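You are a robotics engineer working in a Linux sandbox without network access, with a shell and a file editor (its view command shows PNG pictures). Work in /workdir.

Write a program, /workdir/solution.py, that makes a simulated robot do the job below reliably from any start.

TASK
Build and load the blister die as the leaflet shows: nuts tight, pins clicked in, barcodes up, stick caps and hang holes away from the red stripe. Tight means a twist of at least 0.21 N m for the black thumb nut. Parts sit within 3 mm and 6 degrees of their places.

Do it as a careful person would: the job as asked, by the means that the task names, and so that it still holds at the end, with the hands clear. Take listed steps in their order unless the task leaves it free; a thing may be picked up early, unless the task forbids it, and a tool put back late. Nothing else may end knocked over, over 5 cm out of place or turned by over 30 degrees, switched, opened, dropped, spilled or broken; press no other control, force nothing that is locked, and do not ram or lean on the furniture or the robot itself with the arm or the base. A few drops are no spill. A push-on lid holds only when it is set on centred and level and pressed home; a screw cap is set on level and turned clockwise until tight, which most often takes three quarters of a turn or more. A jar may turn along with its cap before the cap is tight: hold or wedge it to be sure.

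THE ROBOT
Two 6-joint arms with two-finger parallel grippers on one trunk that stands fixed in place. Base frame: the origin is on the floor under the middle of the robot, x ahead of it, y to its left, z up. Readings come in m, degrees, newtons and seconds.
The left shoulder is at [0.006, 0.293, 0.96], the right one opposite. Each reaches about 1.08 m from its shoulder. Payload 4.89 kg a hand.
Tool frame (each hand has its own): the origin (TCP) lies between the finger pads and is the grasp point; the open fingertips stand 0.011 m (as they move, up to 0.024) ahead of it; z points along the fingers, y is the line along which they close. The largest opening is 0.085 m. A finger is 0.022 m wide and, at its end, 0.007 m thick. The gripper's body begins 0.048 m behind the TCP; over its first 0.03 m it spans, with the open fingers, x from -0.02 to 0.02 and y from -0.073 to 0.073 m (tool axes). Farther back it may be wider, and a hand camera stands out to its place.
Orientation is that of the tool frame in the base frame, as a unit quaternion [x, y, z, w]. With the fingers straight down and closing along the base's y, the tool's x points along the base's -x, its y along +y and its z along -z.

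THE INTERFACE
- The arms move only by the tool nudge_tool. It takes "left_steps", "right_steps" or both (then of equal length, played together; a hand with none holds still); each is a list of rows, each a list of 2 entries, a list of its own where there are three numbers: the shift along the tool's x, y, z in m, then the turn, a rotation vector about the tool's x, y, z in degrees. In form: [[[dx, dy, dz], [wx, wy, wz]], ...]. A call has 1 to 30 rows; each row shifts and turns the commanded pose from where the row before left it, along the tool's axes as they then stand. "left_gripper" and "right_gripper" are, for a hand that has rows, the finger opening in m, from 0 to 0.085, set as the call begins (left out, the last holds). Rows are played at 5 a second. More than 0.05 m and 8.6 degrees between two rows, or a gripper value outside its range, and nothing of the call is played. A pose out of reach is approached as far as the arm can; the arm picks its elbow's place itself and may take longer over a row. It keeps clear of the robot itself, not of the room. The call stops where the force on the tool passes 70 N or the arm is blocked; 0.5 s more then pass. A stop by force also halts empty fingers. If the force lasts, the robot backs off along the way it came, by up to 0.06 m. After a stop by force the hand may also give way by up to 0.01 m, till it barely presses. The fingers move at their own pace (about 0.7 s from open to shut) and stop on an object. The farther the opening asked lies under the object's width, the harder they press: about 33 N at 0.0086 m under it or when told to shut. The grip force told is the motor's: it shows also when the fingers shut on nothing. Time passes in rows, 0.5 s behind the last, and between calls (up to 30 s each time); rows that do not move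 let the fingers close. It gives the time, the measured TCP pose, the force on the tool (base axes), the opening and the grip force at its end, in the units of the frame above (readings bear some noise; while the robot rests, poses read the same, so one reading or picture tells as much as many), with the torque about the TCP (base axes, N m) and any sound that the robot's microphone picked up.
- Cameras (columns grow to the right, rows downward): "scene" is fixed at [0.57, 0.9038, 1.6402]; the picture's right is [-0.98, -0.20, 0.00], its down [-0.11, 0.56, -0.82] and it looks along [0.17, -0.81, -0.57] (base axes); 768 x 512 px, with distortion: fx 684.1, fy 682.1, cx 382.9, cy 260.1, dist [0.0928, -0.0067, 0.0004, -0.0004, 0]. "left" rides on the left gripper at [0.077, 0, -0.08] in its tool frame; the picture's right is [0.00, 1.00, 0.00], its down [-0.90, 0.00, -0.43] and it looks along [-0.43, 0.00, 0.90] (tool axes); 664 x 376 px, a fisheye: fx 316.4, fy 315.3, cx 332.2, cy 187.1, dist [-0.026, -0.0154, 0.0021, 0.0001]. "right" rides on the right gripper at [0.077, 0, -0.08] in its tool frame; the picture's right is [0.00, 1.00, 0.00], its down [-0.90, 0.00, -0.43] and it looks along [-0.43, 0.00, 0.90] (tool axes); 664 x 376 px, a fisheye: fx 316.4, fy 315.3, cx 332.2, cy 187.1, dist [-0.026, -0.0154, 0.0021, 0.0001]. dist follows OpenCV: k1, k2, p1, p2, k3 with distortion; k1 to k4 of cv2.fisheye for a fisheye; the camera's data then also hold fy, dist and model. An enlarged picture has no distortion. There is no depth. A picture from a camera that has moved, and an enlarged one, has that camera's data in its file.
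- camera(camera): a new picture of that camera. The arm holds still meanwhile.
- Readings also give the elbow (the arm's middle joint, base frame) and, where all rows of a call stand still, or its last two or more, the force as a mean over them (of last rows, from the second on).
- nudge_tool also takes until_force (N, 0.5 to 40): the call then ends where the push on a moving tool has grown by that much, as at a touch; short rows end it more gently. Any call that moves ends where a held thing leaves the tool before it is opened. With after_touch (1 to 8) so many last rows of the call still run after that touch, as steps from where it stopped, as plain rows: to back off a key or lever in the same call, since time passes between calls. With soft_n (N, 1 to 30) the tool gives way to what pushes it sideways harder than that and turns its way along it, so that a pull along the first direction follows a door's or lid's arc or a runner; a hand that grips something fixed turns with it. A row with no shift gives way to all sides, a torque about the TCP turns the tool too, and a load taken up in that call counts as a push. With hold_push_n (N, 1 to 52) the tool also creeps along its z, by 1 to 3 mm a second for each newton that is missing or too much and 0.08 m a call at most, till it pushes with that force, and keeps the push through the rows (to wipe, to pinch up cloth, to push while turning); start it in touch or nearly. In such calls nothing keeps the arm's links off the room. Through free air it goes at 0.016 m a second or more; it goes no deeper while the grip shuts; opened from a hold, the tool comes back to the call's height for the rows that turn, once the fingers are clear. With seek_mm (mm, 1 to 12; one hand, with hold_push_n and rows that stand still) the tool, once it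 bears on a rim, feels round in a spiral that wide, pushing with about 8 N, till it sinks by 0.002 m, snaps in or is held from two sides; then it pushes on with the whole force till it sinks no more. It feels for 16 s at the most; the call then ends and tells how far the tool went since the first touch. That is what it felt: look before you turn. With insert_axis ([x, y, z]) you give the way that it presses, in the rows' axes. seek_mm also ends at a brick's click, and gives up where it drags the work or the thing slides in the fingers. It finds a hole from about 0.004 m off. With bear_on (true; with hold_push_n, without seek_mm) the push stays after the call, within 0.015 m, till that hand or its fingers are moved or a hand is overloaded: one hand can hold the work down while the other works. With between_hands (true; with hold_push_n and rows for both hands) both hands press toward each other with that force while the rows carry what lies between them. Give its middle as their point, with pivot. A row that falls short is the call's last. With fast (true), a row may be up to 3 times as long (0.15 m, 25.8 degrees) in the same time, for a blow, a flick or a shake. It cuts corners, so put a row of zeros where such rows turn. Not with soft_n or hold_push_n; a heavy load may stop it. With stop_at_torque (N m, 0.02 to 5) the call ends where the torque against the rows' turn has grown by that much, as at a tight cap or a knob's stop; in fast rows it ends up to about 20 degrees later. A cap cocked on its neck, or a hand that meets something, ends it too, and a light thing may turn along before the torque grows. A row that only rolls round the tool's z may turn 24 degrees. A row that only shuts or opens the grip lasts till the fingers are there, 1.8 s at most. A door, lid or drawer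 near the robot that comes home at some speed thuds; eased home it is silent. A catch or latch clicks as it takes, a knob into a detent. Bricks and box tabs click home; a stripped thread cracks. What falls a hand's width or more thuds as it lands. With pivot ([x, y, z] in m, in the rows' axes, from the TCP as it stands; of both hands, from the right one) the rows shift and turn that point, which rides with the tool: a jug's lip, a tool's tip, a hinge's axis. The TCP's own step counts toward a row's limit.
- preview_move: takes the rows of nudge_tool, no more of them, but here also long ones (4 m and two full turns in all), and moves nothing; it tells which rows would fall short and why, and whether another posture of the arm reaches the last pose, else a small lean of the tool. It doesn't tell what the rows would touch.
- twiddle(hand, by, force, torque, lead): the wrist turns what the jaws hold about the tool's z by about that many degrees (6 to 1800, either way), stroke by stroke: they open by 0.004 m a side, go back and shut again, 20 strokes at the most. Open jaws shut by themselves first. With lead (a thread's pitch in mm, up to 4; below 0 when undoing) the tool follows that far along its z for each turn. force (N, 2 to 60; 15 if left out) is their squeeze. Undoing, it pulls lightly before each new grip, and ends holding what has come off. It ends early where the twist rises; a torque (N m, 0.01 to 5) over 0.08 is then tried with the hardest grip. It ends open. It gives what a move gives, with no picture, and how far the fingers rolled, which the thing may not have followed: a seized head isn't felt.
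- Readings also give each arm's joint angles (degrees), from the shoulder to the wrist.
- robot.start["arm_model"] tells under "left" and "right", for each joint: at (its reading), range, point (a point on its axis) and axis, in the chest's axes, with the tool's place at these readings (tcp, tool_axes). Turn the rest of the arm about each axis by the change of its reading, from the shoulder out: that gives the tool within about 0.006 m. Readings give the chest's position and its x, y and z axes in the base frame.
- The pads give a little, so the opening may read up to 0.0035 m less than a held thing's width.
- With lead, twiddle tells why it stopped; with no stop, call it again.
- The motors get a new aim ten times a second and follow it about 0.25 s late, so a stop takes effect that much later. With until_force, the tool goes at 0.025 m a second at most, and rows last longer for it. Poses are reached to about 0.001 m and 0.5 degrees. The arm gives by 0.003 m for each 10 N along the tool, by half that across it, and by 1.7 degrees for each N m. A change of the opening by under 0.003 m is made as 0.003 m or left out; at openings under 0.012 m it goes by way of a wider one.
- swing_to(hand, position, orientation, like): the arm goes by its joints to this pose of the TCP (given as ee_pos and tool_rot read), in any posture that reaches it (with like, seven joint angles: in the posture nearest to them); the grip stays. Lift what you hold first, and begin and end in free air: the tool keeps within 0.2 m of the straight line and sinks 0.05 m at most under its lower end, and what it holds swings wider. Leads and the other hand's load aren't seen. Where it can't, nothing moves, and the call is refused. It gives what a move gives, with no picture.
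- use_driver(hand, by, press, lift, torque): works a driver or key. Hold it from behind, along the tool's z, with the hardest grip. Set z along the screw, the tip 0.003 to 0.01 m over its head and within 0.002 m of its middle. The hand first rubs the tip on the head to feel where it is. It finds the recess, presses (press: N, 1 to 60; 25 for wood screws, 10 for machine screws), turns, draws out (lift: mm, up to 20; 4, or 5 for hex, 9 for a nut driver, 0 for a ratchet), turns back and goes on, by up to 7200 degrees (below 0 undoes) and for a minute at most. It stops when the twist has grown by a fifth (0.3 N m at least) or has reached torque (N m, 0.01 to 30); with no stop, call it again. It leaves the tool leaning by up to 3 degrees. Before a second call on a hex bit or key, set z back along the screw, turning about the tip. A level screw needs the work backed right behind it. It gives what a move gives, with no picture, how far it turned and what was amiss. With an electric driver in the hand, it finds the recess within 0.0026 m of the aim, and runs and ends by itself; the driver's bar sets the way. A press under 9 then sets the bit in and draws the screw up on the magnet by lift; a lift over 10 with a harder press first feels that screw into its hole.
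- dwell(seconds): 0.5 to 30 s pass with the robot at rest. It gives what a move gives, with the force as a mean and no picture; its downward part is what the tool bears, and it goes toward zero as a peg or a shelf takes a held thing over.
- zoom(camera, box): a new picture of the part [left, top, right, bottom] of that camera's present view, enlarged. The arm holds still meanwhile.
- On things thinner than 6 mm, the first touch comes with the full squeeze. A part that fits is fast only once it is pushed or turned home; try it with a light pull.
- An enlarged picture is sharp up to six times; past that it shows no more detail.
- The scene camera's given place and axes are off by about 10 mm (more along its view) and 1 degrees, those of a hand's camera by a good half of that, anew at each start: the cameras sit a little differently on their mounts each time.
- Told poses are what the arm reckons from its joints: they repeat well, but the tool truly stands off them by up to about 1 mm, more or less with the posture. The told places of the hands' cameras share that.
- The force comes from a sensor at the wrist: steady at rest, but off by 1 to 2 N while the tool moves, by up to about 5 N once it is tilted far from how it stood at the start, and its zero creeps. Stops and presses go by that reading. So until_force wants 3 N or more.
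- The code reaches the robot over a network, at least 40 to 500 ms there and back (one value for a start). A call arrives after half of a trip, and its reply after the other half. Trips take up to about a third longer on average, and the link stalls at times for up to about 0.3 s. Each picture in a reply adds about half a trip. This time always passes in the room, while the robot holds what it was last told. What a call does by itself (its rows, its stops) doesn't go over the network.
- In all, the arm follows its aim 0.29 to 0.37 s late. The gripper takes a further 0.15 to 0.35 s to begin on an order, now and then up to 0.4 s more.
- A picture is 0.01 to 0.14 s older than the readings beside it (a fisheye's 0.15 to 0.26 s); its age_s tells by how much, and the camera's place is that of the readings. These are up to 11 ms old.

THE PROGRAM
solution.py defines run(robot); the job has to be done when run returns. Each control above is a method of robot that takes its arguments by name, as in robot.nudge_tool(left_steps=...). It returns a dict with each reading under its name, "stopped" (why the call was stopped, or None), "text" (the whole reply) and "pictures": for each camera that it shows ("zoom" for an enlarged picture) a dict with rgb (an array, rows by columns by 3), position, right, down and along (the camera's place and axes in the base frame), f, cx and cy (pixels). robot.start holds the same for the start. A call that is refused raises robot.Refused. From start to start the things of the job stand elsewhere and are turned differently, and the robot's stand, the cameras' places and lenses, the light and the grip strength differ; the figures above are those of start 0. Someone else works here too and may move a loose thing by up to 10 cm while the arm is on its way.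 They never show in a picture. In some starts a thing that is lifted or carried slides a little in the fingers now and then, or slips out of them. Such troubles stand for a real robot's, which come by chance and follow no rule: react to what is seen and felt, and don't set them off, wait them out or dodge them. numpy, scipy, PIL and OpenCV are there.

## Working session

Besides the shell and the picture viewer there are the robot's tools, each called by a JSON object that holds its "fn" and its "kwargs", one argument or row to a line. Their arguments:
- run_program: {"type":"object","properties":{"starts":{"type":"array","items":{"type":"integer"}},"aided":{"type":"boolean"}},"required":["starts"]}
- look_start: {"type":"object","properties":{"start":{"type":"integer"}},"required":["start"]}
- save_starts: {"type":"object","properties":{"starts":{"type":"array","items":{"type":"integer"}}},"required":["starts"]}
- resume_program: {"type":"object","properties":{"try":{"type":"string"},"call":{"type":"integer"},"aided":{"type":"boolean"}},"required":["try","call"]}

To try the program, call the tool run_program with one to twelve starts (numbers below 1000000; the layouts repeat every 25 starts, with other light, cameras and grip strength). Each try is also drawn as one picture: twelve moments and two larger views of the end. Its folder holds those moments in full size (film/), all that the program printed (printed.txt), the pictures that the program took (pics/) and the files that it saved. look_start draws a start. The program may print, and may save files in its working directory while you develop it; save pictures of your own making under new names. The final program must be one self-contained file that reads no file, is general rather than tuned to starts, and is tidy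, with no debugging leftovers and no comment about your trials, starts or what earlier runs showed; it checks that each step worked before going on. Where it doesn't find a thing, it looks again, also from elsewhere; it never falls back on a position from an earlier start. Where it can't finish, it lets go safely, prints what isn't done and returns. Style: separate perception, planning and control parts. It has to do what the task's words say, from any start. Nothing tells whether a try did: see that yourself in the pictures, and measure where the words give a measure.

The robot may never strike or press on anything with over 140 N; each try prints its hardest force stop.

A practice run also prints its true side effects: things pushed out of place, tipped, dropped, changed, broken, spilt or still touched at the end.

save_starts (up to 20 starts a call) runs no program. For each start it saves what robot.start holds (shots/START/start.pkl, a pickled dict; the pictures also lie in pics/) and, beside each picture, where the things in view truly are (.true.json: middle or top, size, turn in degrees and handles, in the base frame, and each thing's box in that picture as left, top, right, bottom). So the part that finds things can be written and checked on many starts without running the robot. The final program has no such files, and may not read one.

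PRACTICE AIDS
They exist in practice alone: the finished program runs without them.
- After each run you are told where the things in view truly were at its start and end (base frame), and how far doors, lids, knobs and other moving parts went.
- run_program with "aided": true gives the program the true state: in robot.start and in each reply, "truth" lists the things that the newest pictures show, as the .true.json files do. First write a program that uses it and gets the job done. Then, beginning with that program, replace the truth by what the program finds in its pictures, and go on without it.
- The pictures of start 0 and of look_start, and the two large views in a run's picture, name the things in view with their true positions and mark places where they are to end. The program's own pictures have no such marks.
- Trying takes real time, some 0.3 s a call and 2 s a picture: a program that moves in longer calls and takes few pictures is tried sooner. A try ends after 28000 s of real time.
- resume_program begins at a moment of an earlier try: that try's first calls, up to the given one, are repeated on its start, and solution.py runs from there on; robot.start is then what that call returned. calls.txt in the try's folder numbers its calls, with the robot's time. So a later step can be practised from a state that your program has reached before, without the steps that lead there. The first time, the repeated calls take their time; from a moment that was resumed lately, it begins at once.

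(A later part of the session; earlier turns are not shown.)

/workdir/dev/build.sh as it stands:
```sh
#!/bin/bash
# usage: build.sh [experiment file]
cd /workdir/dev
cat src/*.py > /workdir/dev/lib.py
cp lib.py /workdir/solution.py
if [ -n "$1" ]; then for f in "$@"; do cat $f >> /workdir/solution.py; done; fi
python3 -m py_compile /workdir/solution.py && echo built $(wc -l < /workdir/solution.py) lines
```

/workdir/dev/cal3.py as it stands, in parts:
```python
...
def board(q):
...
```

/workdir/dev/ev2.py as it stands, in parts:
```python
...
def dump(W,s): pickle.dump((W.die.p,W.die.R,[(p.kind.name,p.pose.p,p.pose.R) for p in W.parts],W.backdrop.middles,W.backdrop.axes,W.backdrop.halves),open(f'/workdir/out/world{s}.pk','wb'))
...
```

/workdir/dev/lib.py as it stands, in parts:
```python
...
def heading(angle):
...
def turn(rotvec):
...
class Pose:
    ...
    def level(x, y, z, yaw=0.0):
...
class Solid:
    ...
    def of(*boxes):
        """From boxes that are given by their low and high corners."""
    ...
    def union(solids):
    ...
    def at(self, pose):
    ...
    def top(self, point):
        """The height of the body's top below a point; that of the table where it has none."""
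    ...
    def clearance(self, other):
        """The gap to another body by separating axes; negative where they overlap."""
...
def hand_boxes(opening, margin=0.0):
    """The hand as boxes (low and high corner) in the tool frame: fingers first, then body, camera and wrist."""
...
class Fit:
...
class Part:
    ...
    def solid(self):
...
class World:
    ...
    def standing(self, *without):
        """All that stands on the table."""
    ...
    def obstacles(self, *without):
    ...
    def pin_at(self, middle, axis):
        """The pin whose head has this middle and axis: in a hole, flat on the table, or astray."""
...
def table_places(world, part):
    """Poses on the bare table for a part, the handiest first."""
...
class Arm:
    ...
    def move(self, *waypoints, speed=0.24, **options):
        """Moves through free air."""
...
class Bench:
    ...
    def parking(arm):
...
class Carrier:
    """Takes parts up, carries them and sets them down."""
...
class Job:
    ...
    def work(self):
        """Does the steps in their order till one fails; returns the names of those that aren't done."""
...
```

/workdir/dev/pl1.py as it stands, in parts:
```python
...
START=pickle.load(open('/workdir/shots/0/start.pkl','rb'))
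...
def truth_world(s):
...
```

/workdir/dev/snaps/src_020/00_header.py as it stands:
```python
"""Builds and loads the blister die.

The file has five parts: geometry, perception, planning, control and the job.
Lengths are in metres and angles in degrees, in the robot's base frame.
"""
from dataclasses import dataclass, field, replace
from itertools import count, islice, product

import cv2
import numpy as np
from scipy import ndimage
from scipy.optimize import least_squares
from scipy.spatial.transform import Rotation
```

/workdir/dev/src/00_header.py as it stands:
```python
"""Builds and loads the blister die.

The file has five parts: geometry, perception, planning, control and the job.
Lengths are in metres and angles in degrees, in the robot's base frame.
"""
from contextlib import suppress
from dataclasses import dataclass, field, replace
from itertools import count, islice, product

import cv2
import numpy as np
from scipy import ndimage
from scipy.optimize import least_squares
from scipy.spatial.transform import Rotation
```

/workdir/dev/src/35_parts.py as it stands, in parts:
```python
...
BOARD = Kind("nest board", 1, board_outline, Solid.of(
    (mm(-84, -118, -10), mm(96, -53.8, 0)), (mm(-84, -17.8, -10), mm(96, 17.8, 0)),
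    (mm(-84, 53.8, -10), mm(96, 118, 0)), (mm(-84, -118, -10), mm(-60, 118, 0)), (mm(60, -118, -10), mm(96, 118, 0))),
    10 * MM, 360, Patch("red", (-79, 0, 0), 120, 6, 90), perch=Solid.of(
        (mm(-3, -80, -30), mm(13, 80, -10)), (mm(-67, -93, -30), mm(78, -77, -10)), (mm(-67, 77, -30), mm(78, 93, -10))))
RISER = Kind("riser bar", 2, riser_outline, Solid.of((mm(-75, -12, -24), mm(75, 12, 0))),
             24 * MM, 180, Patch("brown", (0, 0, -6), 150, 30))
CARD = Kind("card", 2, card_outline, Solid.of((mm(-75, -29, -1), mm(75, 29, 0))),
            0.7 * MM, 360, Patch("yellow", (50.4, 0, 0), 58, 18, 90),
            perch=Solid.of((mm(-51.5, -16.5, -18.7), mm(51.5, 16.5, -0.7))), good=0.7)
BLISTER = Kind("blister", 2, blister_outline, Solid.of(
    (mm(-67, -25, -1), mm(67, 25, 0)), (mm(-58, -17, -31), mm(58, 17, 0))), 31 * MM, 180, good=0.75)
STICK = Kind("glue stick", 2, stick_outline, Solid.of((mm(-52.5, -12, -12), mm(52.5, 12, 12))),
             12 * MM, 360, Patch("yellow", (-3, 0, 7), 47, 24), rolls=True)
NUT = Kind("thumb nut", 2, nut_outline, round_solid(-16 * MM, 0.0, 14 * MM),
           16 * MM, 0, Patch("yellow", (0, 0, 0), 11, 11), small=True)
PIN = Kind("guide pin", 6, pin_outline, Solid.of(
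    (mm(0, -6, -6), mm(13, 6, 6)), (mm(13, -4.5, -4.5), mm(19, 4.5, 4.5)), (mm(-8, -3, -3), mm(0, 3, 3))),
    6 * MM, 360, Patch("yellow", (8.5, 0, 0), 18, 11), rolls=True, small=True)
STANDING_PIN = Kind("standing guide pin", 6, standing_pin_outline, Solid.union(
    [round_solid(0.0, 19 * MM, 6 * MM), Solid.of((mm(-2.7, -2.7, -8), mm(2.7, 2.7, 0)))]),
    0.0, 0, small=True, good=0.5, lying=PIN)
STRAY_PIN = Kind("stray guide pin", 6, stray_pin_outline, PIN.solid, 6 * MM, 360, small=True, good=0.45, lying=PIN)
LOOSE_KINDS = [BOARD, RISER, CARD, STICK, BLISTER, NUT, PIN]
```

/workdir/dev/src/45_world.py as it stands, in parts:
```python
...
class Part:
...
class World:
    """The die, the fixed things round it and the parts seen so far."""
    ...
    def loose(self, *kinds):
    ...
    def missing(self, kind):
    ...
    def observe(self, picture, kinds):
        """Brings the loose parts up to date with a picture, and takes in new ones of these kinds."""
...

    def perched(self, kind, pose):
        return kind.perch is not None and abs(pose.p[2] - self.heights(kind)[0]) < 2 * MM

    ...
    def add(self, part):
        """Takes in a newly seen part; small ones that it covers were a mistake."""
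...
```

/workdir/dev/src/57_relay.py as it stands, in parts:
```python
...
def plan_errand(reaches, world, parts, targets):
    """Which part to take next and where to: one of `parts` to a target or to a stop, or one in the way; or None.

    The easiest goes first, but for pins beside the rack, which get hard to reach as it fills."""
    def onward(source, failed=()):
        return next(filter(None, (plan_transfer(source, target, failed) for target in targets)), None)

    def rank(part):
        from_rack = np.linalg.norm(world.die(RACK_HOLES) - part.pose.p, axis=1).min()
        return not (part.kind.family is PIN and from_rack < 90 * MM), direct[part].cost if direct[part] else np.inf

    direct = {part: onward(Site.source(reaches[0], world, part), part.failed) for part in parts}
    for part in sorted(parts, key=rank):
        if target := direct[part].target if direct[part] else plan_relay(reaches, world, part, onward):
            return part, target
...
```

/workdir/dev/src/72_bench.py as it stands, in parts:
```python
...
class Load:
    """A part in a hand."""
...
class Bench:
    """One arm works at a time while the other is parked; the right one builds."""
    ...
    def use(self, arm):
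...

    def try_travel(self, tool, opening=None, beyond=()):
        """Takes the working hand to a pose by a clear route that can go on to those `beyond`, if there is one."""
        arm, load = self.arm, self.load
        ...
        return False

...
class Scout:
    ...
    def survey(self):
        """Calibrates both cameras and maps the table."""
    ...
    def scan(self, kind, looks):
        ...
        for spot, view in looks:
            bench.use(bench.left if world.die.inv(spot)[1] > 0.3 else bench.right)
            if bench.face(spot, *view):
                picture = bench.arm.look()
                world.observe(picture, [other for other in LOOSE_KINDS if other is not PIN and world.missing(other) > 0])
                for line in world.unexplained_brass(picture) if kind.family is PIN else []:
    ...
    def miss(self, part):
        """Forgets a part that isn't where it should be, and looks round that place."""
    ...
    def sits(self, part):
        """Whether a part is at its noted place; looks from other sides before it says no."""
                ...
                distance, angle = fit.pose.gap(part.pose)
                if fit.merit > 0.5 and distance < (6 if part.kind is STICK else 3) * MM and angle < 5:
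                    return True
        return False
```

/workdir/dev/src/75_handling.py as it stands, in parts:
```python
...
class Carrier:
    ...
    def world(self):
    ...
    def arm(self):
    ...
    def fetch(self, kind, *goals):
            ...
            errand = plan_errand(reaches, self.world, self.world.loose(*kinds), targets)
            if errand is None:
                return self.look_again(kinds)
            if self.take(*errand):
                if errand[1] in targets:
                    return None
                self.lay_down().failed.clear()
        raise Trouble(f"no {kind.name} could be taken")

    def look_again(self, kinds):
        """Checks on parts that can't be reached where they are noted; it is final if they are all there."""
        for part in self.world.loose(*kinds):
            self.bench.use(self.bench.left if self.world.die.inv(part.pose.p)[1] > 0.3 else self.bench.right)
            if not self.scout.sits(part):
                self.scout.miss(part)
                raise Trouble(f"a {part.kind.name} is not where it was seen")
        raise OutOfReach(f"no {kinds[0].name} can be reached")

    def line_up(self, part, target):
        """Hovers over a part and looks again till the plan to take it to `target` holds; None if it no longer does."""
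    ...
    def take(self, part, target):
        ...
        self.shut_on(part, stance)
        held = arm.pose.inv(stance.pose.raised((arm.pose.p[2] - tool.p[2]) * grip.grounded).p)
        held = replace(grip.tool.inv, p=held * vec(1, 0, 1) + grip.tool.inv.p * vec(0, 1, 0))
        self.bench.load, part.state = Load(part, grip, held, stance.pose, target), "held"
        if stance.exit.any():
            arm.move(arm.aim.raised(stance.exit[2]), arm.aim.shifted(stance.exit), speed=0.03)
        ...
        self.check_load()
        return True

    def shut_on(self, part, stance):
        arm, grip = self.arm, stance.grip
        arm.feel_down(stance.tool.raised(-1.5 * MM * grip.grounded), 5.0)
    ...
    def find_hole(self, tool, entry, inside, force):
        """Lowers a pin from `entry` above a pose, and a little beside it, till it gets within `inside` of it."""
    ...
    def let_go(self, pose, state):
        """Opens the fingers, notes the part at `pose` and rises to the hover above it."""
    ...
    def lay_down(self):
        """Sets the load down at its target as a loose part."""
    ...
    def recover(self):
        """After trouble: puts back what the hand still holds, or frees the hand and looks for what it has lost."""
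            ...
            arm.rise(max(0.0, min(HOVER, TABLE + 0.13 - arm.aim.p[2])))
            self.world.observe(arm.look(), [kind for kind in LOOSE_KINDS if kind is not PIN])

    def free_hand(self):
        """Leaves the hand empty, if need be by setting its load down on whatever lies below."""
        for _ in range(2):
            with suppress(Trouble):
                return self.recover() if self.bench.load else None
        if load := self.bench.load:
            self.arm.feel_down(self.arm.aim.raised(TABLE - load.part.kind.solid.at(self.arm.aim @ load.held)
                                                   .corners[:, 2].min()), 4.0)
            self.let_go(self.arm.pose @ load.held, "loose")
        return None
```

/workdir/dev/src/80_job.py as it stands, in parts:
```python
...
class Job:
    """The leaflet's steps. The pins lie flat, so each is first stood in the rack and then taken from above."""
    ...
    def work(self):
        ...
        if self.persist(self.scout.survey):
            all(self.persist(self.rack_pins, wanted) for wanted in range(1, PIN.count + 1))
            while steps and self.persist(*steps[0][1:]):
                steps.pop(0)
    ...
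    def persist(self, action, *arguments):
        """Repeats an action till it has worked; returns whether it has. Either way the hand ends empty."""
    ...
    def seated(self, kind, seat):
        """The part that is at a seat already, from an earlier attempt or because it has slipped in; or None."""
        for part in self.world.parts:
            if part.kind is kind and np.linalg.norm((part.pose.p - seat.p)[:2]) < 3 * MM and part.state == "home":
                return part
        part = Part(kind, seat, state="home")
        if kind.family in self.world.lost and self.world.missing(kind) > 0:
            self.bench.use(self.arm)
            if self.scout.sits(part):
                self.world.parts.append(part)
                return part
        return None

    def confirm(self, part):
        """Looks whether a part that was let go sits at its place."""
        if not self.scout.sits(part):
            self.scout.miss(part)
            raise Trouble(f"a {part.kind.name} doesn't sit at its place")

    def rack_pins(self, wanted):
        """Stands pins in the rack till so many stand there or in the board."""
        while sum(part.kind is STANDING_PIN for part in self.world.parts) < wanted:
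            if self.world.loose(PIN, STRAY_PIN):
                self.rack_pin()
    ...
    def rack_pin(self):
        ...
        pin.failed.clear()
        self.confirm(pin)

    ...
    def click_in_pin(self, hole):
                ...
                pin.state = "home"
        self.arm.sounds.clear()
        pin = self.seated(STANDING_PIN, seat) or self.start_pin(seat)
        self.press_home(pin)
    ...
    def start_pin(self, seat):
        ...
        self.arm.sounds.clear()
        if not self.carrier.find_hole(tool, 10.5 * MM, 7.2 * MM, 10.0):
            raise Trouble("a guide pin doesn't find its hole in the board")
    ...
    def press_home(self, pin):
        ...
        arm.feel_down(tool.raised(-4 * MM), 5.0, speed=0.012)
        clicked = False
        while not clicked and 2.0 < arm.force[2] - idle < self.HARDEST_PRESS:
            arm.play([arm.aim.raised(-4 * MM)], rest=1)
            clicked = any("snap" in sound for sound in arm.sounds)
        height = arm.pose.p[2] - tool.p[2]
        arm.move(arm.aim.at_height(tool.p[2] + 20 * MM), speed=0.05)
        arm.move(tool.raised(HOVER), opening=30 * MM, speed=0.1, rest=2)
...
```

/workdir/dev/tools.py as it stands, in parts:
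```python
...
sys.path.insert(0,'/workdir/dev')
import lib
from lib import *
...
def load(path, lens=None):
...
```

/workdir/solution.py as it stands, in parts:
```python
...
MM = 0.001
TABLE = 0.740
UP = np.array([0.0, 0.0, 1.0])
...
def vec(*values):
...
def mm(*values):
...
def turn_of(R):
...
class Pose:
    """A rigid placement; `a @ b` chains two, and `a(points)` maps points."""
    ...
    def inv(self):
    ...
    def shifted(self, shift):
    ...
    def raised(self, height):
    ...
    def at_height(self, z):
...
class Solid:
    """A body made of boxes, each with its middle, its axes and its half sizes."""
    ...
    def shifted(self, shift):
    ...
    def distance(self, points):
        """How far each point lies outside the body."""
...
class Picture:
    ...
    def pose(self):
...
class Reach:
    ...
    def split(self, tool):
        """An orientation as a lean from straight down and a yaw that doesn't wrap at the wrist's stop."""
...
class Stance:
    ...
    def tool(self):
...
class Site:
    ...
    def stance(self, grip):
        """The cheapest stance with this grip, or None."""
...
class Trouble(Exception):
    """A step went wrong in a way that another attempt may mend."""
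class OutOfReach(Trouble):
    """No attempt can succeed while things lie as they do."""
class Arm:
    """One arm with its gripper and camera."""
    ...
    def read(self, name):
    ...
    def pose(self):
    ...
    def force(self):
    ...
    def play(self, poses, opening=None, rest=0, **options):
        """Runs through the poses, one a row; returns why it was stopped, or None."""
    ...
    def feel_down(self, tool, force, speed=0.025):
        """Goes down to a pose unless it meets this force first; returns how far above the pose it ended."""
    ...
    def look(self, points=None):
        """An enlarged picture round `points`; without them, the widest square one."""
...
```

```bash
cd /workdir/dev; python3 - <<'E'
def sub(p,*pairs):
    s=open(p).read()
    for a,b in pairs:
        assert s.count(a)==1,(p,a,s.count(a)); s=s.replace(a,b)
    open(p,'w').write(s)
sub('src/80_job.py',
('''        clicked = False
        while not clicked and 2.0 < arm.force[2] - idle < self.HARDEST_PRESS:
            arm.play([arm.aim.raised(-4 * MM)], rest=1)
            clicked = any("snap" in sound for sound in arm.sounds)
        height = arm.pose.p[2] - tool.p[2]
''','''        for _ in range(12):
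            arm.play([arm.aim.raised(-4 * MM)], rest=1)
            height, clicked = arm.pose.p[2] - tool.p[2], any("snap" in sound for sound in arm.sounds)
            if clicked or arm.force[2] - idle > self.HARDEST_PRESS or height < -3 * MM:
                break
'''),
('''        self.arm.sounds.clear()
        if not self.carrier.find_hole(tool, 10.5''','''        if not self.carrier.find_hole(tool, 10.5'''),
('''            all(self.persist(self.rack_pins, wanted) for wanted in range(1, PIN.count + 1))
''','''            for wanted in range(1, PIN.count + 1):
                if not self.persist(self.rack_pins, wanted):
                    break
'''),
('''        for part in self.world.parts:
            if part.kind is kind and np''','''        self.bench.use(self.arm)
        for part in self.world.parts:
            if part.kind is kind and np'''),
('''        if kind.family in self.world.lost and self.world.missing(kind) > 0:
            self.bench.use(self.arm)
            if self.scout.sits(part):
                self.world.parts.append(part)
                return part
''','''        if kind.family in self.world.lost and self.world.missing(kind) > 0 and self.scout.sits(part):
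            self.world.parts.append(part)
            return part
'''),
('''        """Stands pins in the rack till so many stand there or in the board."""
        while sum(part.kind is STANDING_PIN for part in self.world.parts) < wanted:
''','''        """Stands pins in the rack till so many stand there or in the board, and none lies astray."""
        while sum(part.kind is STANDING_PIN for part in self.world.parts) < wanted or self.world.loose(STRAY_PIN):
'''))
sub('src/75_handling.py',
('''            if errand is None:
                return self.look_again(kinds)
''','''            if errand is None:
                self.scout.check_on(self.world.loose(*kinds))
                raise OutOfReach(f"no {kind.name} can be reached")
'''),
('''                    return None
                self.lay_down()''','''                    return
                self.lay_down()'''),
('''    def look_again(self, kinds):
        """Checks on parts that can't be reached where they are noted; it is final if they are all there."""
        for part in self.world.loose(*kinds):
            self.bench.use(self.bench.left if self.world.die.inv(part.pose.p)[1] > 0.3 else self.bench.right)
            if not self.scout.sits(part):
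                self.scout.miss(part)
                raise Trouble(f"a {part.kind.name} is not where it was seen")
        raise OutOfReach(f"no {kinds[0].name} can be reached")

''',''),
('''        held = arm.pose.inv(stance.pose.raised((arm.pose.p[2] - tool.p[2]) * grip.grounded).p)
        held = replace(grip.tool.inv, p=held * vec(1, 0, 1) + grip.tool.inv.p * vec(0, 1, 0))
        self.bench.load, part.state = Load(part, grip, held, stance.pose, target), "held"
''','''        place = stance.pose.p + part.pose.p - seen.p + UP * (arm.pose.p[2] - tool.p[2]) * grip.grounded
        held = replace(grip.tool.inv, p=arm.pose.inv(place) * vec(1, 0, 1) + grip.tool.inv.p * vec(0, 1, 0))
        origin = stance.pose.shifted(stance.exit * vec(1, 1, 0))
        self.bench.load, part.state = Load(part, grip, held, origin, target), "held"
'''),
('self.world.observe(arm.look(), [kind for kind in LOOSE_KINDS if kind is not PIN])','self.world.observe(arm.look(), PLAIN_KINDS)'))
s=open('src/75_handling.py').read()
s=s[:s.index('        for _ in range(2):\n            with suppress')]+'''        with suppress(Trouble):
            self.recover()
        if load := self.bench.load:
            self.arm.feel_down(self.arm.aim.at_height(TABLE), 4.0)
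            self.let_go(self.arm.pose @ load.held, "loose")

'''
open('src/75_handling.py','w').write(s)
sub('src/72_bench.py',
('world.observe(picture, [other for other in LOOSE_KINDS if other is not PIN and world.missing(other) > 0])','world.observe(picture, PLAIN_KINDS)'),
('            bench.use(bench.left if world.die.inv(spot)[1] > 0.3 else bench.right)\n','            bench.use_for(spot)\n'),
('''    def try_travel(''','''    def use_for(self, place):
        self.use(self.left if self.world.die.inv(place)[1] > 0.3 else self.right)

    def try_travel('''),
('''                    return True
        return False

''' if False else '''angle < 5:
                    return True
        return False
''','''angle < 5:
                    return True
        return False

    def check_on(self, parts):
        """Makes sure that parts are at their noted places."""
        for part in parts:
            self.bench.use_for(part.pose.p)
            if not self.sits(part):
                self.miss(part)
                raise Trouble(f"a {part.kind.name} doesn't sit where it should")
'''))
s=open('src/80_job.py').read()
s=s.replace('''    def confirm(self, part):
        """Looks whether a part that was let go sits at its place."""
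        if not self.scout.sits(part):
            self.scout.miss(part)
            raise Trouble(f"a {part.kind.name} doesn't sit at its place")

''','').replace('self.confirm(','self.scout.confirm(')
open('src/80_job.py','w').write(s)
sub('src/72_bench.py',('def check_on(self, parts):','def confirm(self, *parts):'))
sub('src/75_handling.py',('self.scout.check_on(self.world','self.scout.confirm(*self.world'))
sub('src/35_parts.py',
('LOOSE_KINDS = [BOARD, RISER, CARD, STICK, BLISTER, NUT, PIN]\n','PLAIN_KINDS = [BOARD, RISER, CARD, STICK, BLISTER, NUT]         # one picture tells these, wherever they lie\nLOOSE_KINDS = PLAIN_KINDS + [PIN]\n'),
('''        (mm(-3, -80, -30), mm(13, 80, -10)), (mm(-67, -93, -30), mm(78, -77, -10)), (mm(-67, 77, -30), mm(78, 93, -10))))''',
'''        (mm(-3, -80, -30), mm(13, 80, -10)),
        (mm(-67, -93, -30), mm(78, -77, -10)), (mm(-67, 77, -30), mm(78, 93, -10))))'''))
sub('src/57_relay.py',
('''    The easiest goes first, but for pins beside the rack, which get hard to reach as it fills."""
''','''    What has fallen on the die has to go first. Then the easiest goes, but for pins beside the rack, which get hard
    to reach as it fills."""
'''),
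('''    direct = {part: onward''','''    parts = [part for part in parts if world.has_fallen_on_die(part)] or parts
    direct = {part: onward'''))
sub('src/45_world.py',
('''    def perched(self''','''    def has_fallen_on_die(self, part):
        over_plate = self.fixtures[0].distance(part.pose.at_height(TABLE + 6 * MM).p) < 0
        return over_plate and part.kind is not STANDING_PIN and not self.perched(part.kind, part.pose)

    def perched(self'''))
E
cat > exp/dbg.py <<'E'

import pickle, time, glob
np.set_printoptions(precision=4, suppress=True, linewidth=200)
def keep(pic, name, **extra):
    ok, buf = cv2.imencode('.jpg', pic.rgb[..., ::-1], [cv2.IMWRITE_JPEG_QUALITY, 98, cv2.IMWRITE_JPEG_SAMPLING_FACTOR, cv2.IMWRITE_JPEG_SAMPLING_FACTOR_444])
    pickle.dump(dict(png=buf, f=pic.f, centre=pic.centre, tool=(pic.tool.p, pic.tool.R), told=(pic.lens.told.p, pic.lens.told.R), mount=(pic.lens.mount.p, pic.lens.mount.R), gains=pic.lens.gains, opening=pic.opening, **extra), open(name + '.pk', 'wb'))
    return pic
def extra_text(reply):
    return [l for l in reply['text'].split('\n') if l.strip() and not l.startswith(('time', 'left', 'right', 'chest', 'truth', 'stops so far'))]
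def state(arm, tag='', ref=None):
    ref = ref or arm.aim
    d = (arm.pose.p - ref.p)*1000
    print(f"{tag} t={arm.reply['time']} d={d.round(1)} r={turn_of(arm.pose.R@ref.R.T).round(1)} w={arm.opening*1000:.1f} g={arm.read('finger_force')} F={arm.force} T={arm.read('ft_torque')}", extra_text(arm.reply) or '')
KINDS={k.name:k for k in LOOSE_KINDS+[STANDING_PIN,STRAY_PIN]}
def now(b): return max(b.right.reply["time"],b.left.reply["time"])
def dump_state(b, name='state'):
    W=b.world; P=lambda p:(p.p,p.R); S=lambda s:(s.middles,s.axes,s.halves)
    d=dict(die=P(W.die), parts=[(p.kind.name,P(p.pose),p.grain,p.state) for p in W.parts], fixtures=[S(s) for s in W.fixtures], backdrop=S(W.backdrop), lost={k.name:v for k,v in W.lost.items()},
           lens={a.side:(P(a.lens.mount),P(a.lens.told),a.lens.gains) for a in (b.right,b.left)}, arm=b.arm.side, time=LAST_T[0] or now(b))
    pickle.dump(d,open(name+'.st','wb'))
LAST_T=[0]
def load_state(b, path):
    d=pickle.load(open(path,'rb')); W=b.world=World(Pose(*d['die']))
    W.parts=[Part(KINDS[n],Pose(*p),g,s) for n,p,g,s in d['parts']]; W.fixtures=[Solid(*s) for s in d['fixtures']]; W.backdrop=Solid(*d['backdrop'])
    W.lost={KINDS[k]:v for k,v in d.get('lost',{}).items()}
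    for a in (b.right,b.left):
        m,t,g=d['lens'][a.side]; a.lens.mount,a.lens.told,a.lens.gains=Pose(*m),Pose(*t),g
    b.arm=getattr(b,d['arm'])
_look=Arm.look; _n=[0]; TAG=['p']; EXTRA={}
def _logged_look(self, points=None):
    p=_look(self,points); _n[0]+=1
    keep(p, f'{_n[0]:03d}_{self.side[0]}_{TAG[0]}',**EXTRA); return p
Arm.look=_logged_look
_close=Bench.close_look
def _close_look(b,kind,pose):
    EXTRA.update(kind=kind.name,pose=(pose.p,pose.R))
    try: return _close(b,kind,pose)
    finally: EXTRA.clear()
Bench.close_look=_close_look
def find_state(robot):
    t=robot.start['time']; p=np.array(robot.start['right_ee_pos']); best=None
    for f in sorted(glob.glob('/workdir/runs/*/*.st'),reverse=True):
        d=pickle.load(open(f,'rb')); tt=d.get('time') or -9
        if abs(tt-t)<1.5 and (best is None or abs(tt-t)<best[0]-0.01): best=(abs(tt-t),f)
    print('! state',best); return best[1]
def begin(robot,path=None):
    if robot.start['time']<1:
        j=Job(robot); j.scout.survey(); j.bench.use(j.arm); return j
    then=robot.start; robot.start=pickle.load(open('/workdir/shots/0/start.pkl','rb')); j=Job(robot); robot.start=then
    for a in (j.bench.right,j.bench.left): a.reply=then; a.aim=a.pose
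    load_state(j.bench,path or find_state(robot)); return j
def fmt(P): return f'{(P.p*1000).round(1)} {turn_of(P.R).round(1)}'
E
cat > exp/log.py <<'E'

import sys, builtins, traceback
_log=open('log.txt','w'); _print=builtins.print; _said=set()
def print(*a,**k):
    _print(*a,**k,file=_log,flush=True)
    if a and isinstance(a[0],str) and a[0].startswith(('Trying','Giving','Not done','Done','!')) and str(a) not in _said:
        _said.add(str(a)); _print(*[str(x)[:110] for x in a],**k)
def wrap_method(cls,name,before=None,after=None):
    f=getattr(cls,name)
    def g(self,*a,**k):
        if before: before(self,*a,**k)
        r=f(self,*a,**k)
        if after: after(self,r,*a,**k)
        return r
    setattr(cls,name,g)
def _call(self,reply,control,**k):
    if control!='nudge_tool': return
    LAST_T[0]=reply['time']
    ex=[l[:90] for l in extra_text(reply) if 'as much as was asked' not in l and 'amount asked' not in l]
    if ex: print(f"    [{reply['time']}] w={reply[self.side+'_grip_width']*1000:.1f} g={reply[self.side+'_finger_force']}",ex)
wrap_method(Arm,'call',after=_call)
def brief(arm,tag,ref):
    d=(arm.pose.p-ref.p)*1000
    print(f"  {tag} t={arm.reply['time']} d={d.round(1)} r={turn_of(arm.pose.R@ref.R.T).round(1)} w={arm.opening*1000:.1f} g={arm.read('finger_force')} F={arm.force}")
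REF=[None]; B=[None]
wrap_method(Bench,'__init__',after=lambda b,r,*a: B.__setitem__(0,b))
def D(p): return (B[0].world.die.inv(p)*1000).round()
wrap_method(Arm,'feel_down',after=lambda s,r,tool,*a,**k: (REF.__setitem__(0,tool),brief(s,'feel',tool)))
wrap_method(Arm,'seek',after=lambda s,r,*a,**k: brief(s,'seek',REF[0]))
wrap_method(Arm,'can_follow',after=lambda s,r,*a,**k: r or print('  preview says no',s.reply['time']))
_move=Arm.move
def _logged_move(self,*w,**k):
    try: return _move(self,*w,**k)
    except Trouble as t: print('  move trouble',t,fmt(w[-1].inv@self.pose),self.reply['time']); raise
Arm.move=_logged_move
def _take0(c,part,stance):
    print(f"take {part.kind.name} {c.arm.side} t={c.arm.reply['time']} pic={_n[0]} at {D(part.pose.p)} yaw {part.pose.yaw:.0f} lean {stance.tool.lean:.0f} w {stance.grip.width*1000:.1f} cost {stance.grip.cost:.1f}+{stance.cost:.1f}",'exit' if stance.exit.any() else '')
wrap_method(Carrier,'shut_on',before=_take0,after=lambda c,r,*a: print(f"  shut w={c.arm.opening*1000:.1f} g={c.arm.read('finger_force')}"))
wrap_method(Carrier,'take',after=lambda c,r,*a: r or print('  take: plan anew',c.arm.reply['time'],_n[0]))
_fit_load=fit_load
def fit_load(picture,kind,pose,squeeze):
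    r=_fit_load(picture,kind,pose,squeeze)
    if r is not pose: print('  ! load slid',_n[0],kind.name,fmt(pose.inv@r))
    return r
_refit=World.refit; LOGFIT=[None]
def _logged_refit(W,picture,part):
    f=_refit(W,picture,part)
    if LOGFIT[0] is part:
        d=part.pose.inv@f.pose; print(f'  seen {_n[0]} {part.kind.name} {(d.p*1000).round(1)} {d.yaw:.1f} ({f.share:.2f} {f.sight:.2f})')
    return f
World.refit=_logged_refit
for _m in ('sits','inspect'): wrap_method(Scout,_m,before=lambda s,part: LOGFIT.__setitem__(0,part),after=lambda s,r,part: LOGFIT.__setitem__(0,None))
TW=[]
wrap_method(Arm,'roll',after=lambda a,r,angle,*x,**k: TW.append(int(round(a.twist*100))) if angle==3.0 else None)
wrap_method(Job,'draw_up',before=lambda j,idle: TW.clear(),after=lambda j,r,idle: print('  draw_up',r,idle,TW,'z',round((j.arm.pose.p[2]-0.752)*1000,1)))
wrap_method(Job,'regrip',after=lambda j,r,*a: print('  regrip',round(j.arm.opening*1000,1),j.arm.read('finger_force'),'z',round((j.arm.pose.p[2]-0.752)*1000,1)))
PRESS=[False]
wrap_method(Job,'press_home',before=lambda j,p: PRESS.__setitem__(0,[]),after=lambda j,r,p: (print('  press',PRESS[0]),PRESS.__setitem__(0,False)))
wrap_method(Arm,'play',after=lambda a,r,poses,*x,**k: PRESS[0].append((round(float(a.force[2])),round(float(a.pose.p[2]-REF[0].p[2])*1000-4,1))) if PRESS[0] is not False and k=={'rest':1} and not x and len(poses)==1 and a.force[2]>5 else None)
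def _persist(j,r,action,*a):
    if j.world: dump_state(j.bench,f"t{int(now(j.bench)):04d}")
    print('=',action.__name__,r,now(j.bench),'pic',_n[0])
wrap_method(Job,'persist',after=_persist)
wrap_method(Scout,'survey',after=lambda s,r: (dump_state(s.bench,'survey'),print('! survey' if any(s.world.missing(k) for k in LOOSE_KINDS) else 'survey',s.world.die.p,{k.name:s.world.missing(k) for k in LOOSE_KINDS if s.world.missing(k)})))
wrap_method(Scout,'search',before=lambda s,k: print('search',k.name,'pic',_n[0]))
wrap_method(Scout,'scan',after=lambda s,r,k,l: print('  scan',k.name,r,'pic',_n[0],now(s.bench)))
wrap_method(Scout,'examine',before=lambda s,l: print('  examine',D(l[0]),'pic',_n[0]))
wrap_method(World,'pin_at',after=lambda W,r,m,a: print('  pin_at',D(m),a.round(2),r.kind.name))
wrap_method(World,'forget',before=lambda W,p: print('  forget',p.kind.name,p.state,D(p.pose.p),'pic',_n[0]))
wrap_method(World,'add',before=lambda W,p: LAST_T[0]>150 and print('  add',p.kind.name,D(p.pose.p),round(p.pose.yaw),'pic',_n[0]))
wrap_method(Carrier,'lay_down',before=lambda c: print('lay down at',D(c.bench.load.target.pose.p)))
wrap_method(Carrier,'recover',before=lambda c: print('recover',c.arm.side,c.world and D(c.arm.pose.p),'load' if c.bench.load else '',c.arm.holding))
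E
./build.sh && python3 -m pyflakes /workdir/solution.py 2>&1 | head; ./build.sh exp/dbg.py exp/log.py; cd /tmp && python3 -c "
import sys; sys.path.insert(0,'/workdir'); import solution; print('ok')"; awk 'length>120{print FILENAME": "FNR}' /workdir/dev/src/*.py
```

```text
built 2173 lines
python3.13: No module named pyflakes
built 2297 lines
ok
```

```bash
cd /workdir/dev; cat > names.py <<'E'
import symtable,builtins,ast,sys,re
src=open(sys.argv[1] if len(sys.argv)>1 else '/workdir/dev/lib.py').read(); top=symtable.symtable(src,'s','exec')
defined={s.get_name() for s in top.get_symbols() if s.is_assigned() or s.is_imported() or s.is_namespace()}
def walk(t):
    for s in t.get_symbols():
        if s.is_global() and s.is_referenced() and s.get_name() not in defined and not hasattr(builtins,s.get_name()): print('undefined',s.get_name(),t.get_name())
        if t.get_type()=='function' and s.is_local() and s.is_assigned() and not s.is_referenced() and s.get_name()[0] not in '_.' and not any(s.get_name() in c.get_identifiers() for c in t.get_children()): print('unused local',s.get_name(),t.get_name())
    for c in t.get_children(): walk(c)
walk(top)
tree=ast.parse(src); names=set(defined)
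for n in ast.walk(tree):
    if isinstance(n,ast.FunctionDef): names.add(n.name)
    if isinstance(n,ast.ClassDef):
        for b in n.body:
            for t in ast.walk(b) if isinstance(b,(ast.Assign,ast.AnnAssign)) else []:
                if isinstance(t,ast.Name) and isinstance(t.ctx,ast.Store): names.add(t.id)
for n in sorted(names):
    if not n.startswith('__') and len(re.findall(r'\b'+n+r'\b',src))<2: print('unused',n)
E
python3 names.py; cat > dry.py <<'E'
"""Kinematic dry run of the whole job on truth layouts, with perception stubbed out."""
from pl1 import *
import copy,random,traceback
class Fake:
    class Refused(Exception): pass
    def __init__(s):
        s.start=START; s.t=0; s.width=None; s.twist=0; s.calls=0; s.snap=False
        s.P={k:Pose(np.array(START[k+'_ee_pos']),Rotation.from_quat(START[k+'_tool_rot']).as_matrix()) for k in ('left','right')}; s.o={k:0.085 for k in s.P}; s.g={k:0 for k in s.P}
    def nudge_tool(s,**k):
        side='left' if 'left_steps' in k else 'right'; rows=k[side+'_steps']; assert 1<=len(rows)<=30
        for d,w in rows:
            assert np.linalg.norm(d)<=0.05 and (np.linalg.norm(w)<=8.6 or np.linalg.norm(w[:2])<1e-3 and abs(w[2])<=24),(d,w)
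            s.P[side]=s.P[side]@Pose(np.array(d),turn(np.array(w)))
            if s.job.world and s.job.bench.arm.side==side:
                b=s.job.bench; gap=Solid.of(*hand_boxes(s.o[side])).at(s.P[side]).clearance(Solid.union([b.world.table,b.world.obstacles(*[p for p in b.world.parts if p.solid.distance(s.P[side].p)<0.03])]))
                if gap<-0.002: s.hits.append((round(s.t),round(gap*1000)))
        if side+'_gripper' in k:
            o=k[side+'_gripper']
            if s.width and o<s.width: s.o[side],s.g[side]=s.width,30
            else: s.o[side],s.g[side]=o,0
        s.t+=0.2*len(rows)+0.9; s.calls+=1
        if s.g[side] and s.job.bench.load and random.random()<s.slip: s.g[side]=0; s.o[side]=0.001; s.width=None; s.drop(s.job.bench.load.part)
        r=dict(START,time=s.t,stopped=None,text='heard: snap' if s.o[side]==0 else '')
        for q in s.P:
            r[q+'_ee_pos']=s.P[q].p; r[q+'_tool_rot']=Rotation.from_matrix(s.P[q].R).as_quat(); r[q+'_grip_width']=s.o[q]; r[q+'_finger_force']=s.g[q]; r[q+'_ft_torque']=[0,0,0.5*(s.g[q]>0)]
        return r
    def drop(s,part):
        L=s.job.bench.load; kind=part.kind
        if kind.family is PIN and random.random()<0.7:
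            p=(s.job.arm.pose@L.held).p if s.job.bench.arm is s.job.arm else L.origin.p; a=heading(random.uniform(0,360))
            q=s.job.world.pin_at(vec(*p[:2],s.job.world.standing().top(vec(*p[:2],0.8))+0.006),a); s.hidden.append(q); print('   drop at',(s.job.world.die.inv(q.pose.p)*1000).round(),q.kind.name)
        else: s.hidden.append(Part(kind,L.origin.levelled))
    def preview_move(s,**k): return dict(text='every row is in reach')
def dry(seed,slip=0.0):
    random.seed(seed); r=Fake(); r.slip=slip; r.hidden=[]; r.hits=[]; job=r.job=Job(r)
    def survey(): job.bench.left.move(job.bench.parking(job.bench.left)); job.bench.world=truth_world(seed%25)
    job.scout.survey=survey
    Arm.look=lambda a,points=None: type('P',(),dict(tool=a.pose,pose=a.pose@a.lens.mount,f=1000))()
    def refit(W,p,part): return Fit(part.pose,float(part in W.parts),1.0)
    World.refit=refit; lib.fit_load=lambda p,k,pose,sq: pose
    def observe(W,p,k): W.parts+=r.hidden; r.hidden.clear()
    World.observe=observe; World.unexplained_brass=lambda W,p: []
    def shut(c,part,stance,f=_shut): r.width=stance.grip.width; f(c,part,stance)
    def regrip(j,*a,f=_regrip): r.width=0.0275; return f(j,*a)
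    def let_go(c,*a,f=_let): r.width=None; return f(c,*a)
    def tighten(j,*a,f=_tight): f(j,*a); r.width=None
    Carrier.shut_on,Job.regrip,Carrier.let_go,Job.tighten=shut,regrip,let_go,tighten
    t0=time.time(); undone=job.work(); job.persist(job.bench.park)
    print(seed,'undone',undone[:1],f'sim {r.t:.0f}s calls {r.calls} cpu {time.time()-t0:.0f}s hits',r.hits[:6],flush=True)
_shut,_regrip,_let,_tight=Carrier.shut_on,Job.regrip,Carrier.let_go,Job.tighten
if __name__=='__main__':
    for s in map(int,sys.argv[2:]): dry(s,float(sys.argv[1]))
E
(timeout 570 python3 dry.py 0 0 8 10 11 1 2 3 4 5 6 7 9 > /tmp/a.txt 2>&1 &  timeout 570 python3 dry.py 0 15 18 12 13 14 16 17 19 20 21 22 23 24 > /tmp/b.txt 2>&1; wait); cat /tmp/a.txt /tmp/b.txt
```

```text
unused local name genexpr
unused local starts hides
unused local ways hides
undefined self top
undefined point top
undefined heights top
undefined inside top
unused local middle flank_edges
unused local angles turned_corners
unused local step robust_solve
unused local moved misses
unused local mount misses
unused local place misses
unused local yaws patch_guesses
unused local turned rectangle_guesses
unused local cover refit
unused local search refit
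unused local skew skew_grips
unused local middle skew_grips
unused local starts rises
unused local turn_on calibrate
unused local region examine
unused local taken rack_pin
unused least_squares
unused run
Giving up: a thumb nut is not to be found
0 undone ['thumb nut 2 of 2'] sim 707s calls 316 cpu 7s hits []
Giving up: a thumb nut is not to be found
8 undone ['thumb nut 2 of 2'] sim 732s calls 328 cpu 7s hits []
Giving up: a thumb nut is not to be found
10 undone ['thumb nut 2 of 2'] sim 753s calls 344 cpu 11s hits []
Giving up: a thumb nut is not to be found
11 undone ['thumb nut 2 of 2'] sim 673s calls 300 cpu 6s hits []
Giving up: a thumb nut is not to be found
1 undone ['thumb nut 2 of 2'] sim 707s calls 317 cpu 6s hits []
Giving up: a thumb nut is not to be found
2 undone ['thumb nut 2 of 2'] sim 707s calls 315 cpu 5s hits []
Giving up: a thumb nut is not to be found
3 undone ['thumb nut 2 of 2'] sim 669s calls 301 cpu 6s hits []
Giving up: a thumb nut is not to be found
4 undone ['thumb nut 2 of 2'] sim 668s calls 293 cpu 4s hits []
Giving up: a thumb nut is not to be found
5 undone ['thumb nut 2 of 2'] sim 723s calls 319 cpu 4s hits []
Giving up: a thumb nut is not to be found
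6 undone ['thumb nut 2 of 2'] sim 695s calls 304 cpu 8s hits []
Giving up: a thumb nut is not to be found
7 undone ['thumb nut 2 of 2'] sim 682s calls 302 cpu 6s hits []
Giving up: a thumb nut is not to be found
9 undone ['thumb nut 2 of 2'] sim 747s calls 333 cpu 7s hits []
Giving up: a thumb nut is not to be found
15 undone ['thumb nut 2 of 2'] sim 725s calls 327 cpu 20s hits []
Giving up: a thumb nut is not to be found
18 undone ['thumb nut 2 of 2'] sim 741s calls 330 cpu 8s hits []
Giving up: a thumb nut is not to be found
12 undone ['thumb nut 2 of 2'] sim 708s calls 316 cpu 6s hits []
Giving up: a thumb nut is not to be found
13 undone ['thumb nut 2 of 2'] sim 692s calls 304 cpu 5s hits []
Giving up: a thumb nut is not to be found
14 undone ['thumb nut 2 of 2'] sim 701s calls 315 cpu 7s hits []
Giving up: a thumb nut is not to be found
16 undone ['thumb nut 2 of 2'] sim 702s calls 315 cpu 7s hits []
Giving up: a thumb nut is not to be found
17 undone ['thumb nut 2 of 2'] sim 706s calls 316 cpu 5s hits []
Giving up: a thumb nut is not to be found
19 undone ['thumb nut 2 of 2'] sim 681s calls 302 cpu 5s hits []
Giving up: a thumb nut is not to be found
20 undone ['thumb nut 2 of 2'] sim 740s calls 331 cpu 5s hits []
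Giving up: a thumb nut is not to be found
21 undone ['thumb nut 2 of 2'] sim 744s calls 339 cpu 9s hits []
Giving up: a thumb nut is not to be found
22 undone ['thumb nut 2 of 2'] sim 702s calls 316 cpu 6s hits []
Giving up: a thumb nut is not to be found
23 undone ['thumb nut 2 of 2'] sim 658s calls 290 cpu 3s hits []
Giving up: a thumb nut is not to be found
24 undone ['thumb nut 2 of 2'] sim 657s calls 290 cpu 6s hits []
```

```bash
cd /workdir/dev; sed -i '/^from scipy.optimize import least_squares/d' src/00_header.py; grep -l least_squares *.py; python3 - <<'E'
p='dry.py'; s=open(p).read()
s=s.replace("job.bench.world=truth_world(seed%25)","W=job.bench.world=truth_world(seed%25); n=Part(NUT,W.die@Pose.level(-0.1,-0.3,0.004)); n.pose=next(table_places(W,n)); W.parts+=[n]*W.missing(NUT)")
open(p,'w').write(s)
E
sed -i 's/^import lib$/from scipy.optimize import least_squares\nimport lib/' tools.py; ./build.sh
(timeout 570 python3 dry.py 0 0 8 10 11 1 2 3 4 5 6 7 9 > /tmp/a.txt 2>&1 &  timeout 570 python3 dry.py 0 15 18 12 13 14 16 17 19 20 21 22 23 24 > /tmp/b.txt 2>&1; wait); cat /tmp/a.txt /tmp/b.txt
```

```text
lib.py
built 2172 lines
0 undone [] sim 992s calls 504 cpu 12s hits []
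8 undone [] sim 1010s calls 515 cpu 12s hits []
10 undone [] sim 1031s calls 531 cpu 17s hits []
11 undone [] sim 949s calls 488 cpu 12s hits []
1 undone [] sim 988s calls 505 cpu 12s hits []
2 undone [] sim 980s calls 502 cpu 12s hits []
3 undone [] sim 950s calls 487 cpu 13s hits []
4 undone [] sim 945s calls 480 cpu 9s hits []
5 undone [] sim 996s calls 506 cpu 10s hits []
6 undone [] sim 972s calls 491 cpu 14s hits []
7 undone [] sim 963s calls 489 cpu 12s hits []
9 undone [] sim 1032s calls 520 cpu 13s hits []
15 undone [] sim 1002s calls 514 cpu 25s hits []
18 undone [] sim 1028s calls 518 cpu 14s hits []
12 undone [] sim 986s calls 503 cpu 12s hits []
13 undone [] sim 972s calls 491 cpu 11s hits []
14 undone [] sim 981s calls 502 cpu 13s hits []
16 undone [] sim 987s calls 502 cpu 12s hits []
17 undone [] sim 988s calls 503 cpu 10s hits []
19 undone [] sim 959s calls 489 cpu 10s hits []
20 undone [] sim 1014s calls 518 cpu 11s hits []
21 undone [] sim 1027s calls 526 cpu 15s hits []
22 undone [] sim 990s calls 505 cpu 12s hits []
23 undone [] sim 941s calls 477 cpu 9s hits []
24 undone [] sim 935s calls 477 cpu 12s hits []
```

```bash
cd /workdir/dev; (timeout 280 python3 dry.py 0.03 0 8 10 11 1 2 3 4  > /tmp/a.txt 2>&1 &  timeout 280 python3 dry.py 0.03 15 18 12 13 14 16 17 19 > /tmp/b.txt 2>&1; wait); cat /tmp/a.txt /tmp/b.txt | cut -c1-150 | grep -v "slipped out" | head -90
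```

```text
   drop at [-161.   96.    6.] stray guide pin
0 undone [] sim 1113s calls 564 cpu 14s hits []
   drop at [ -23. -339.   -6.] guide pin
   drop at [-149.  -60.    6.] stray guide pin
8 undone [] sim 1182s calls 609 cpu 17s hits [(569, -3), (569, -3)]
   drop at [-101.  174.   -6.] guide pin
   drop at [-164.  -21.    6.] stray guide pin
10 undone [] sim 1161s calls 594 cpu 20s hits []
   drop at [-77. 152.  -6.] guide pin
11 undone [] sim 1043s calls 528 cpu 12s hits []
   drop at [ -98. -110.   -6.] guide pin
   drop at [-91. 136.  -6.] guide pin
   drop at [-148.  -57.    6.] stray guide pin
   drop at [-153.   98.    6.] stray guide pin
Giving up: no guide pin can be reached
1 undone ['guide pin 1 of 6'] sim 870s calls 417 cpu 12s hits []
   drop at [-104.  204.   -6.] guide pin
   drop at [151. 116.  -6.] guide pin
   drop at [-159.  -82.    6.] stray guide pin
2 undone [] sim 1124s calls 584 cpu 15s hits []
3 undone [] sim 1007s calls 519 cpu 14s hits []
   drop at [-164.   56.    6.] stray guide pin
   drop at [-160.  -61.    6.] stray guide pin
4 undone [] sim 1089s calls 556 cpu 14s hits []
   drop at [-179. -308.   -6.] guide pin
   drop at [-150.   61.    6.] stray guide pin
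   drop at [-151.  -97.    6.] stray guide pin
15 undone [] sim 1172s calls 606 cpu 29s hits []
   drop at [77. 29. 40.] stray guide pin
18 undone [] sim 1126s calls 569 cpu 15s hits []
   drop at [ -99. -308.   -6.] guide pin
   drop at [-231.  235.   -6.] guide pin
   drop at [44.  8. 40.] stray guide pin
   drop at [-149.   60.    6.] stray guide pin
   drop at [-152.  208.   -6.] guide pin
12 undone [] sim 1177s calls 613 cpu 16s hits []
   drop at [ 40. 133.  -6.] guide pin
13 undone [] sim 1069s calls 549 cpu 12s hits []
14 undone [] sim 1016s calls 523 cpu 13s hits []
   drop at [-151.  -61.    6.] stray guide pin
   drop at [ -19. -319.   -6.] guide pin
   drop at [ -20. -327.   -6.] guide pin
   drop at [-43.  -8.  40.] stray guide pin
16 undone [] sim 1199s calls 611 cpu 16s hits []
   drop at [-100. -242.   -6.] guide pin
   drop at [-158.  222.   -6.] guide pin
17 undone [] sim 1087s calls 552 cpu 11s hits []
   drop at [ 83. -44.  40.] stray guide pin
   drop at [-151.   61.    6.] stray guide pin
19 undone [] sim 1133s calls 589 cpu 16s hits []
```

```bash
cd /workdir/dev; ./build.sh exp/dbg.py exp/log.py; cp -r src snaps/src_022; df -h /workdir | tail -1; du -sh /workdir/runs
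```

```text
built 2296 lines
/dev/vda        252G  4.5G   77G   6% /
3.0G	/workdir/runs
```

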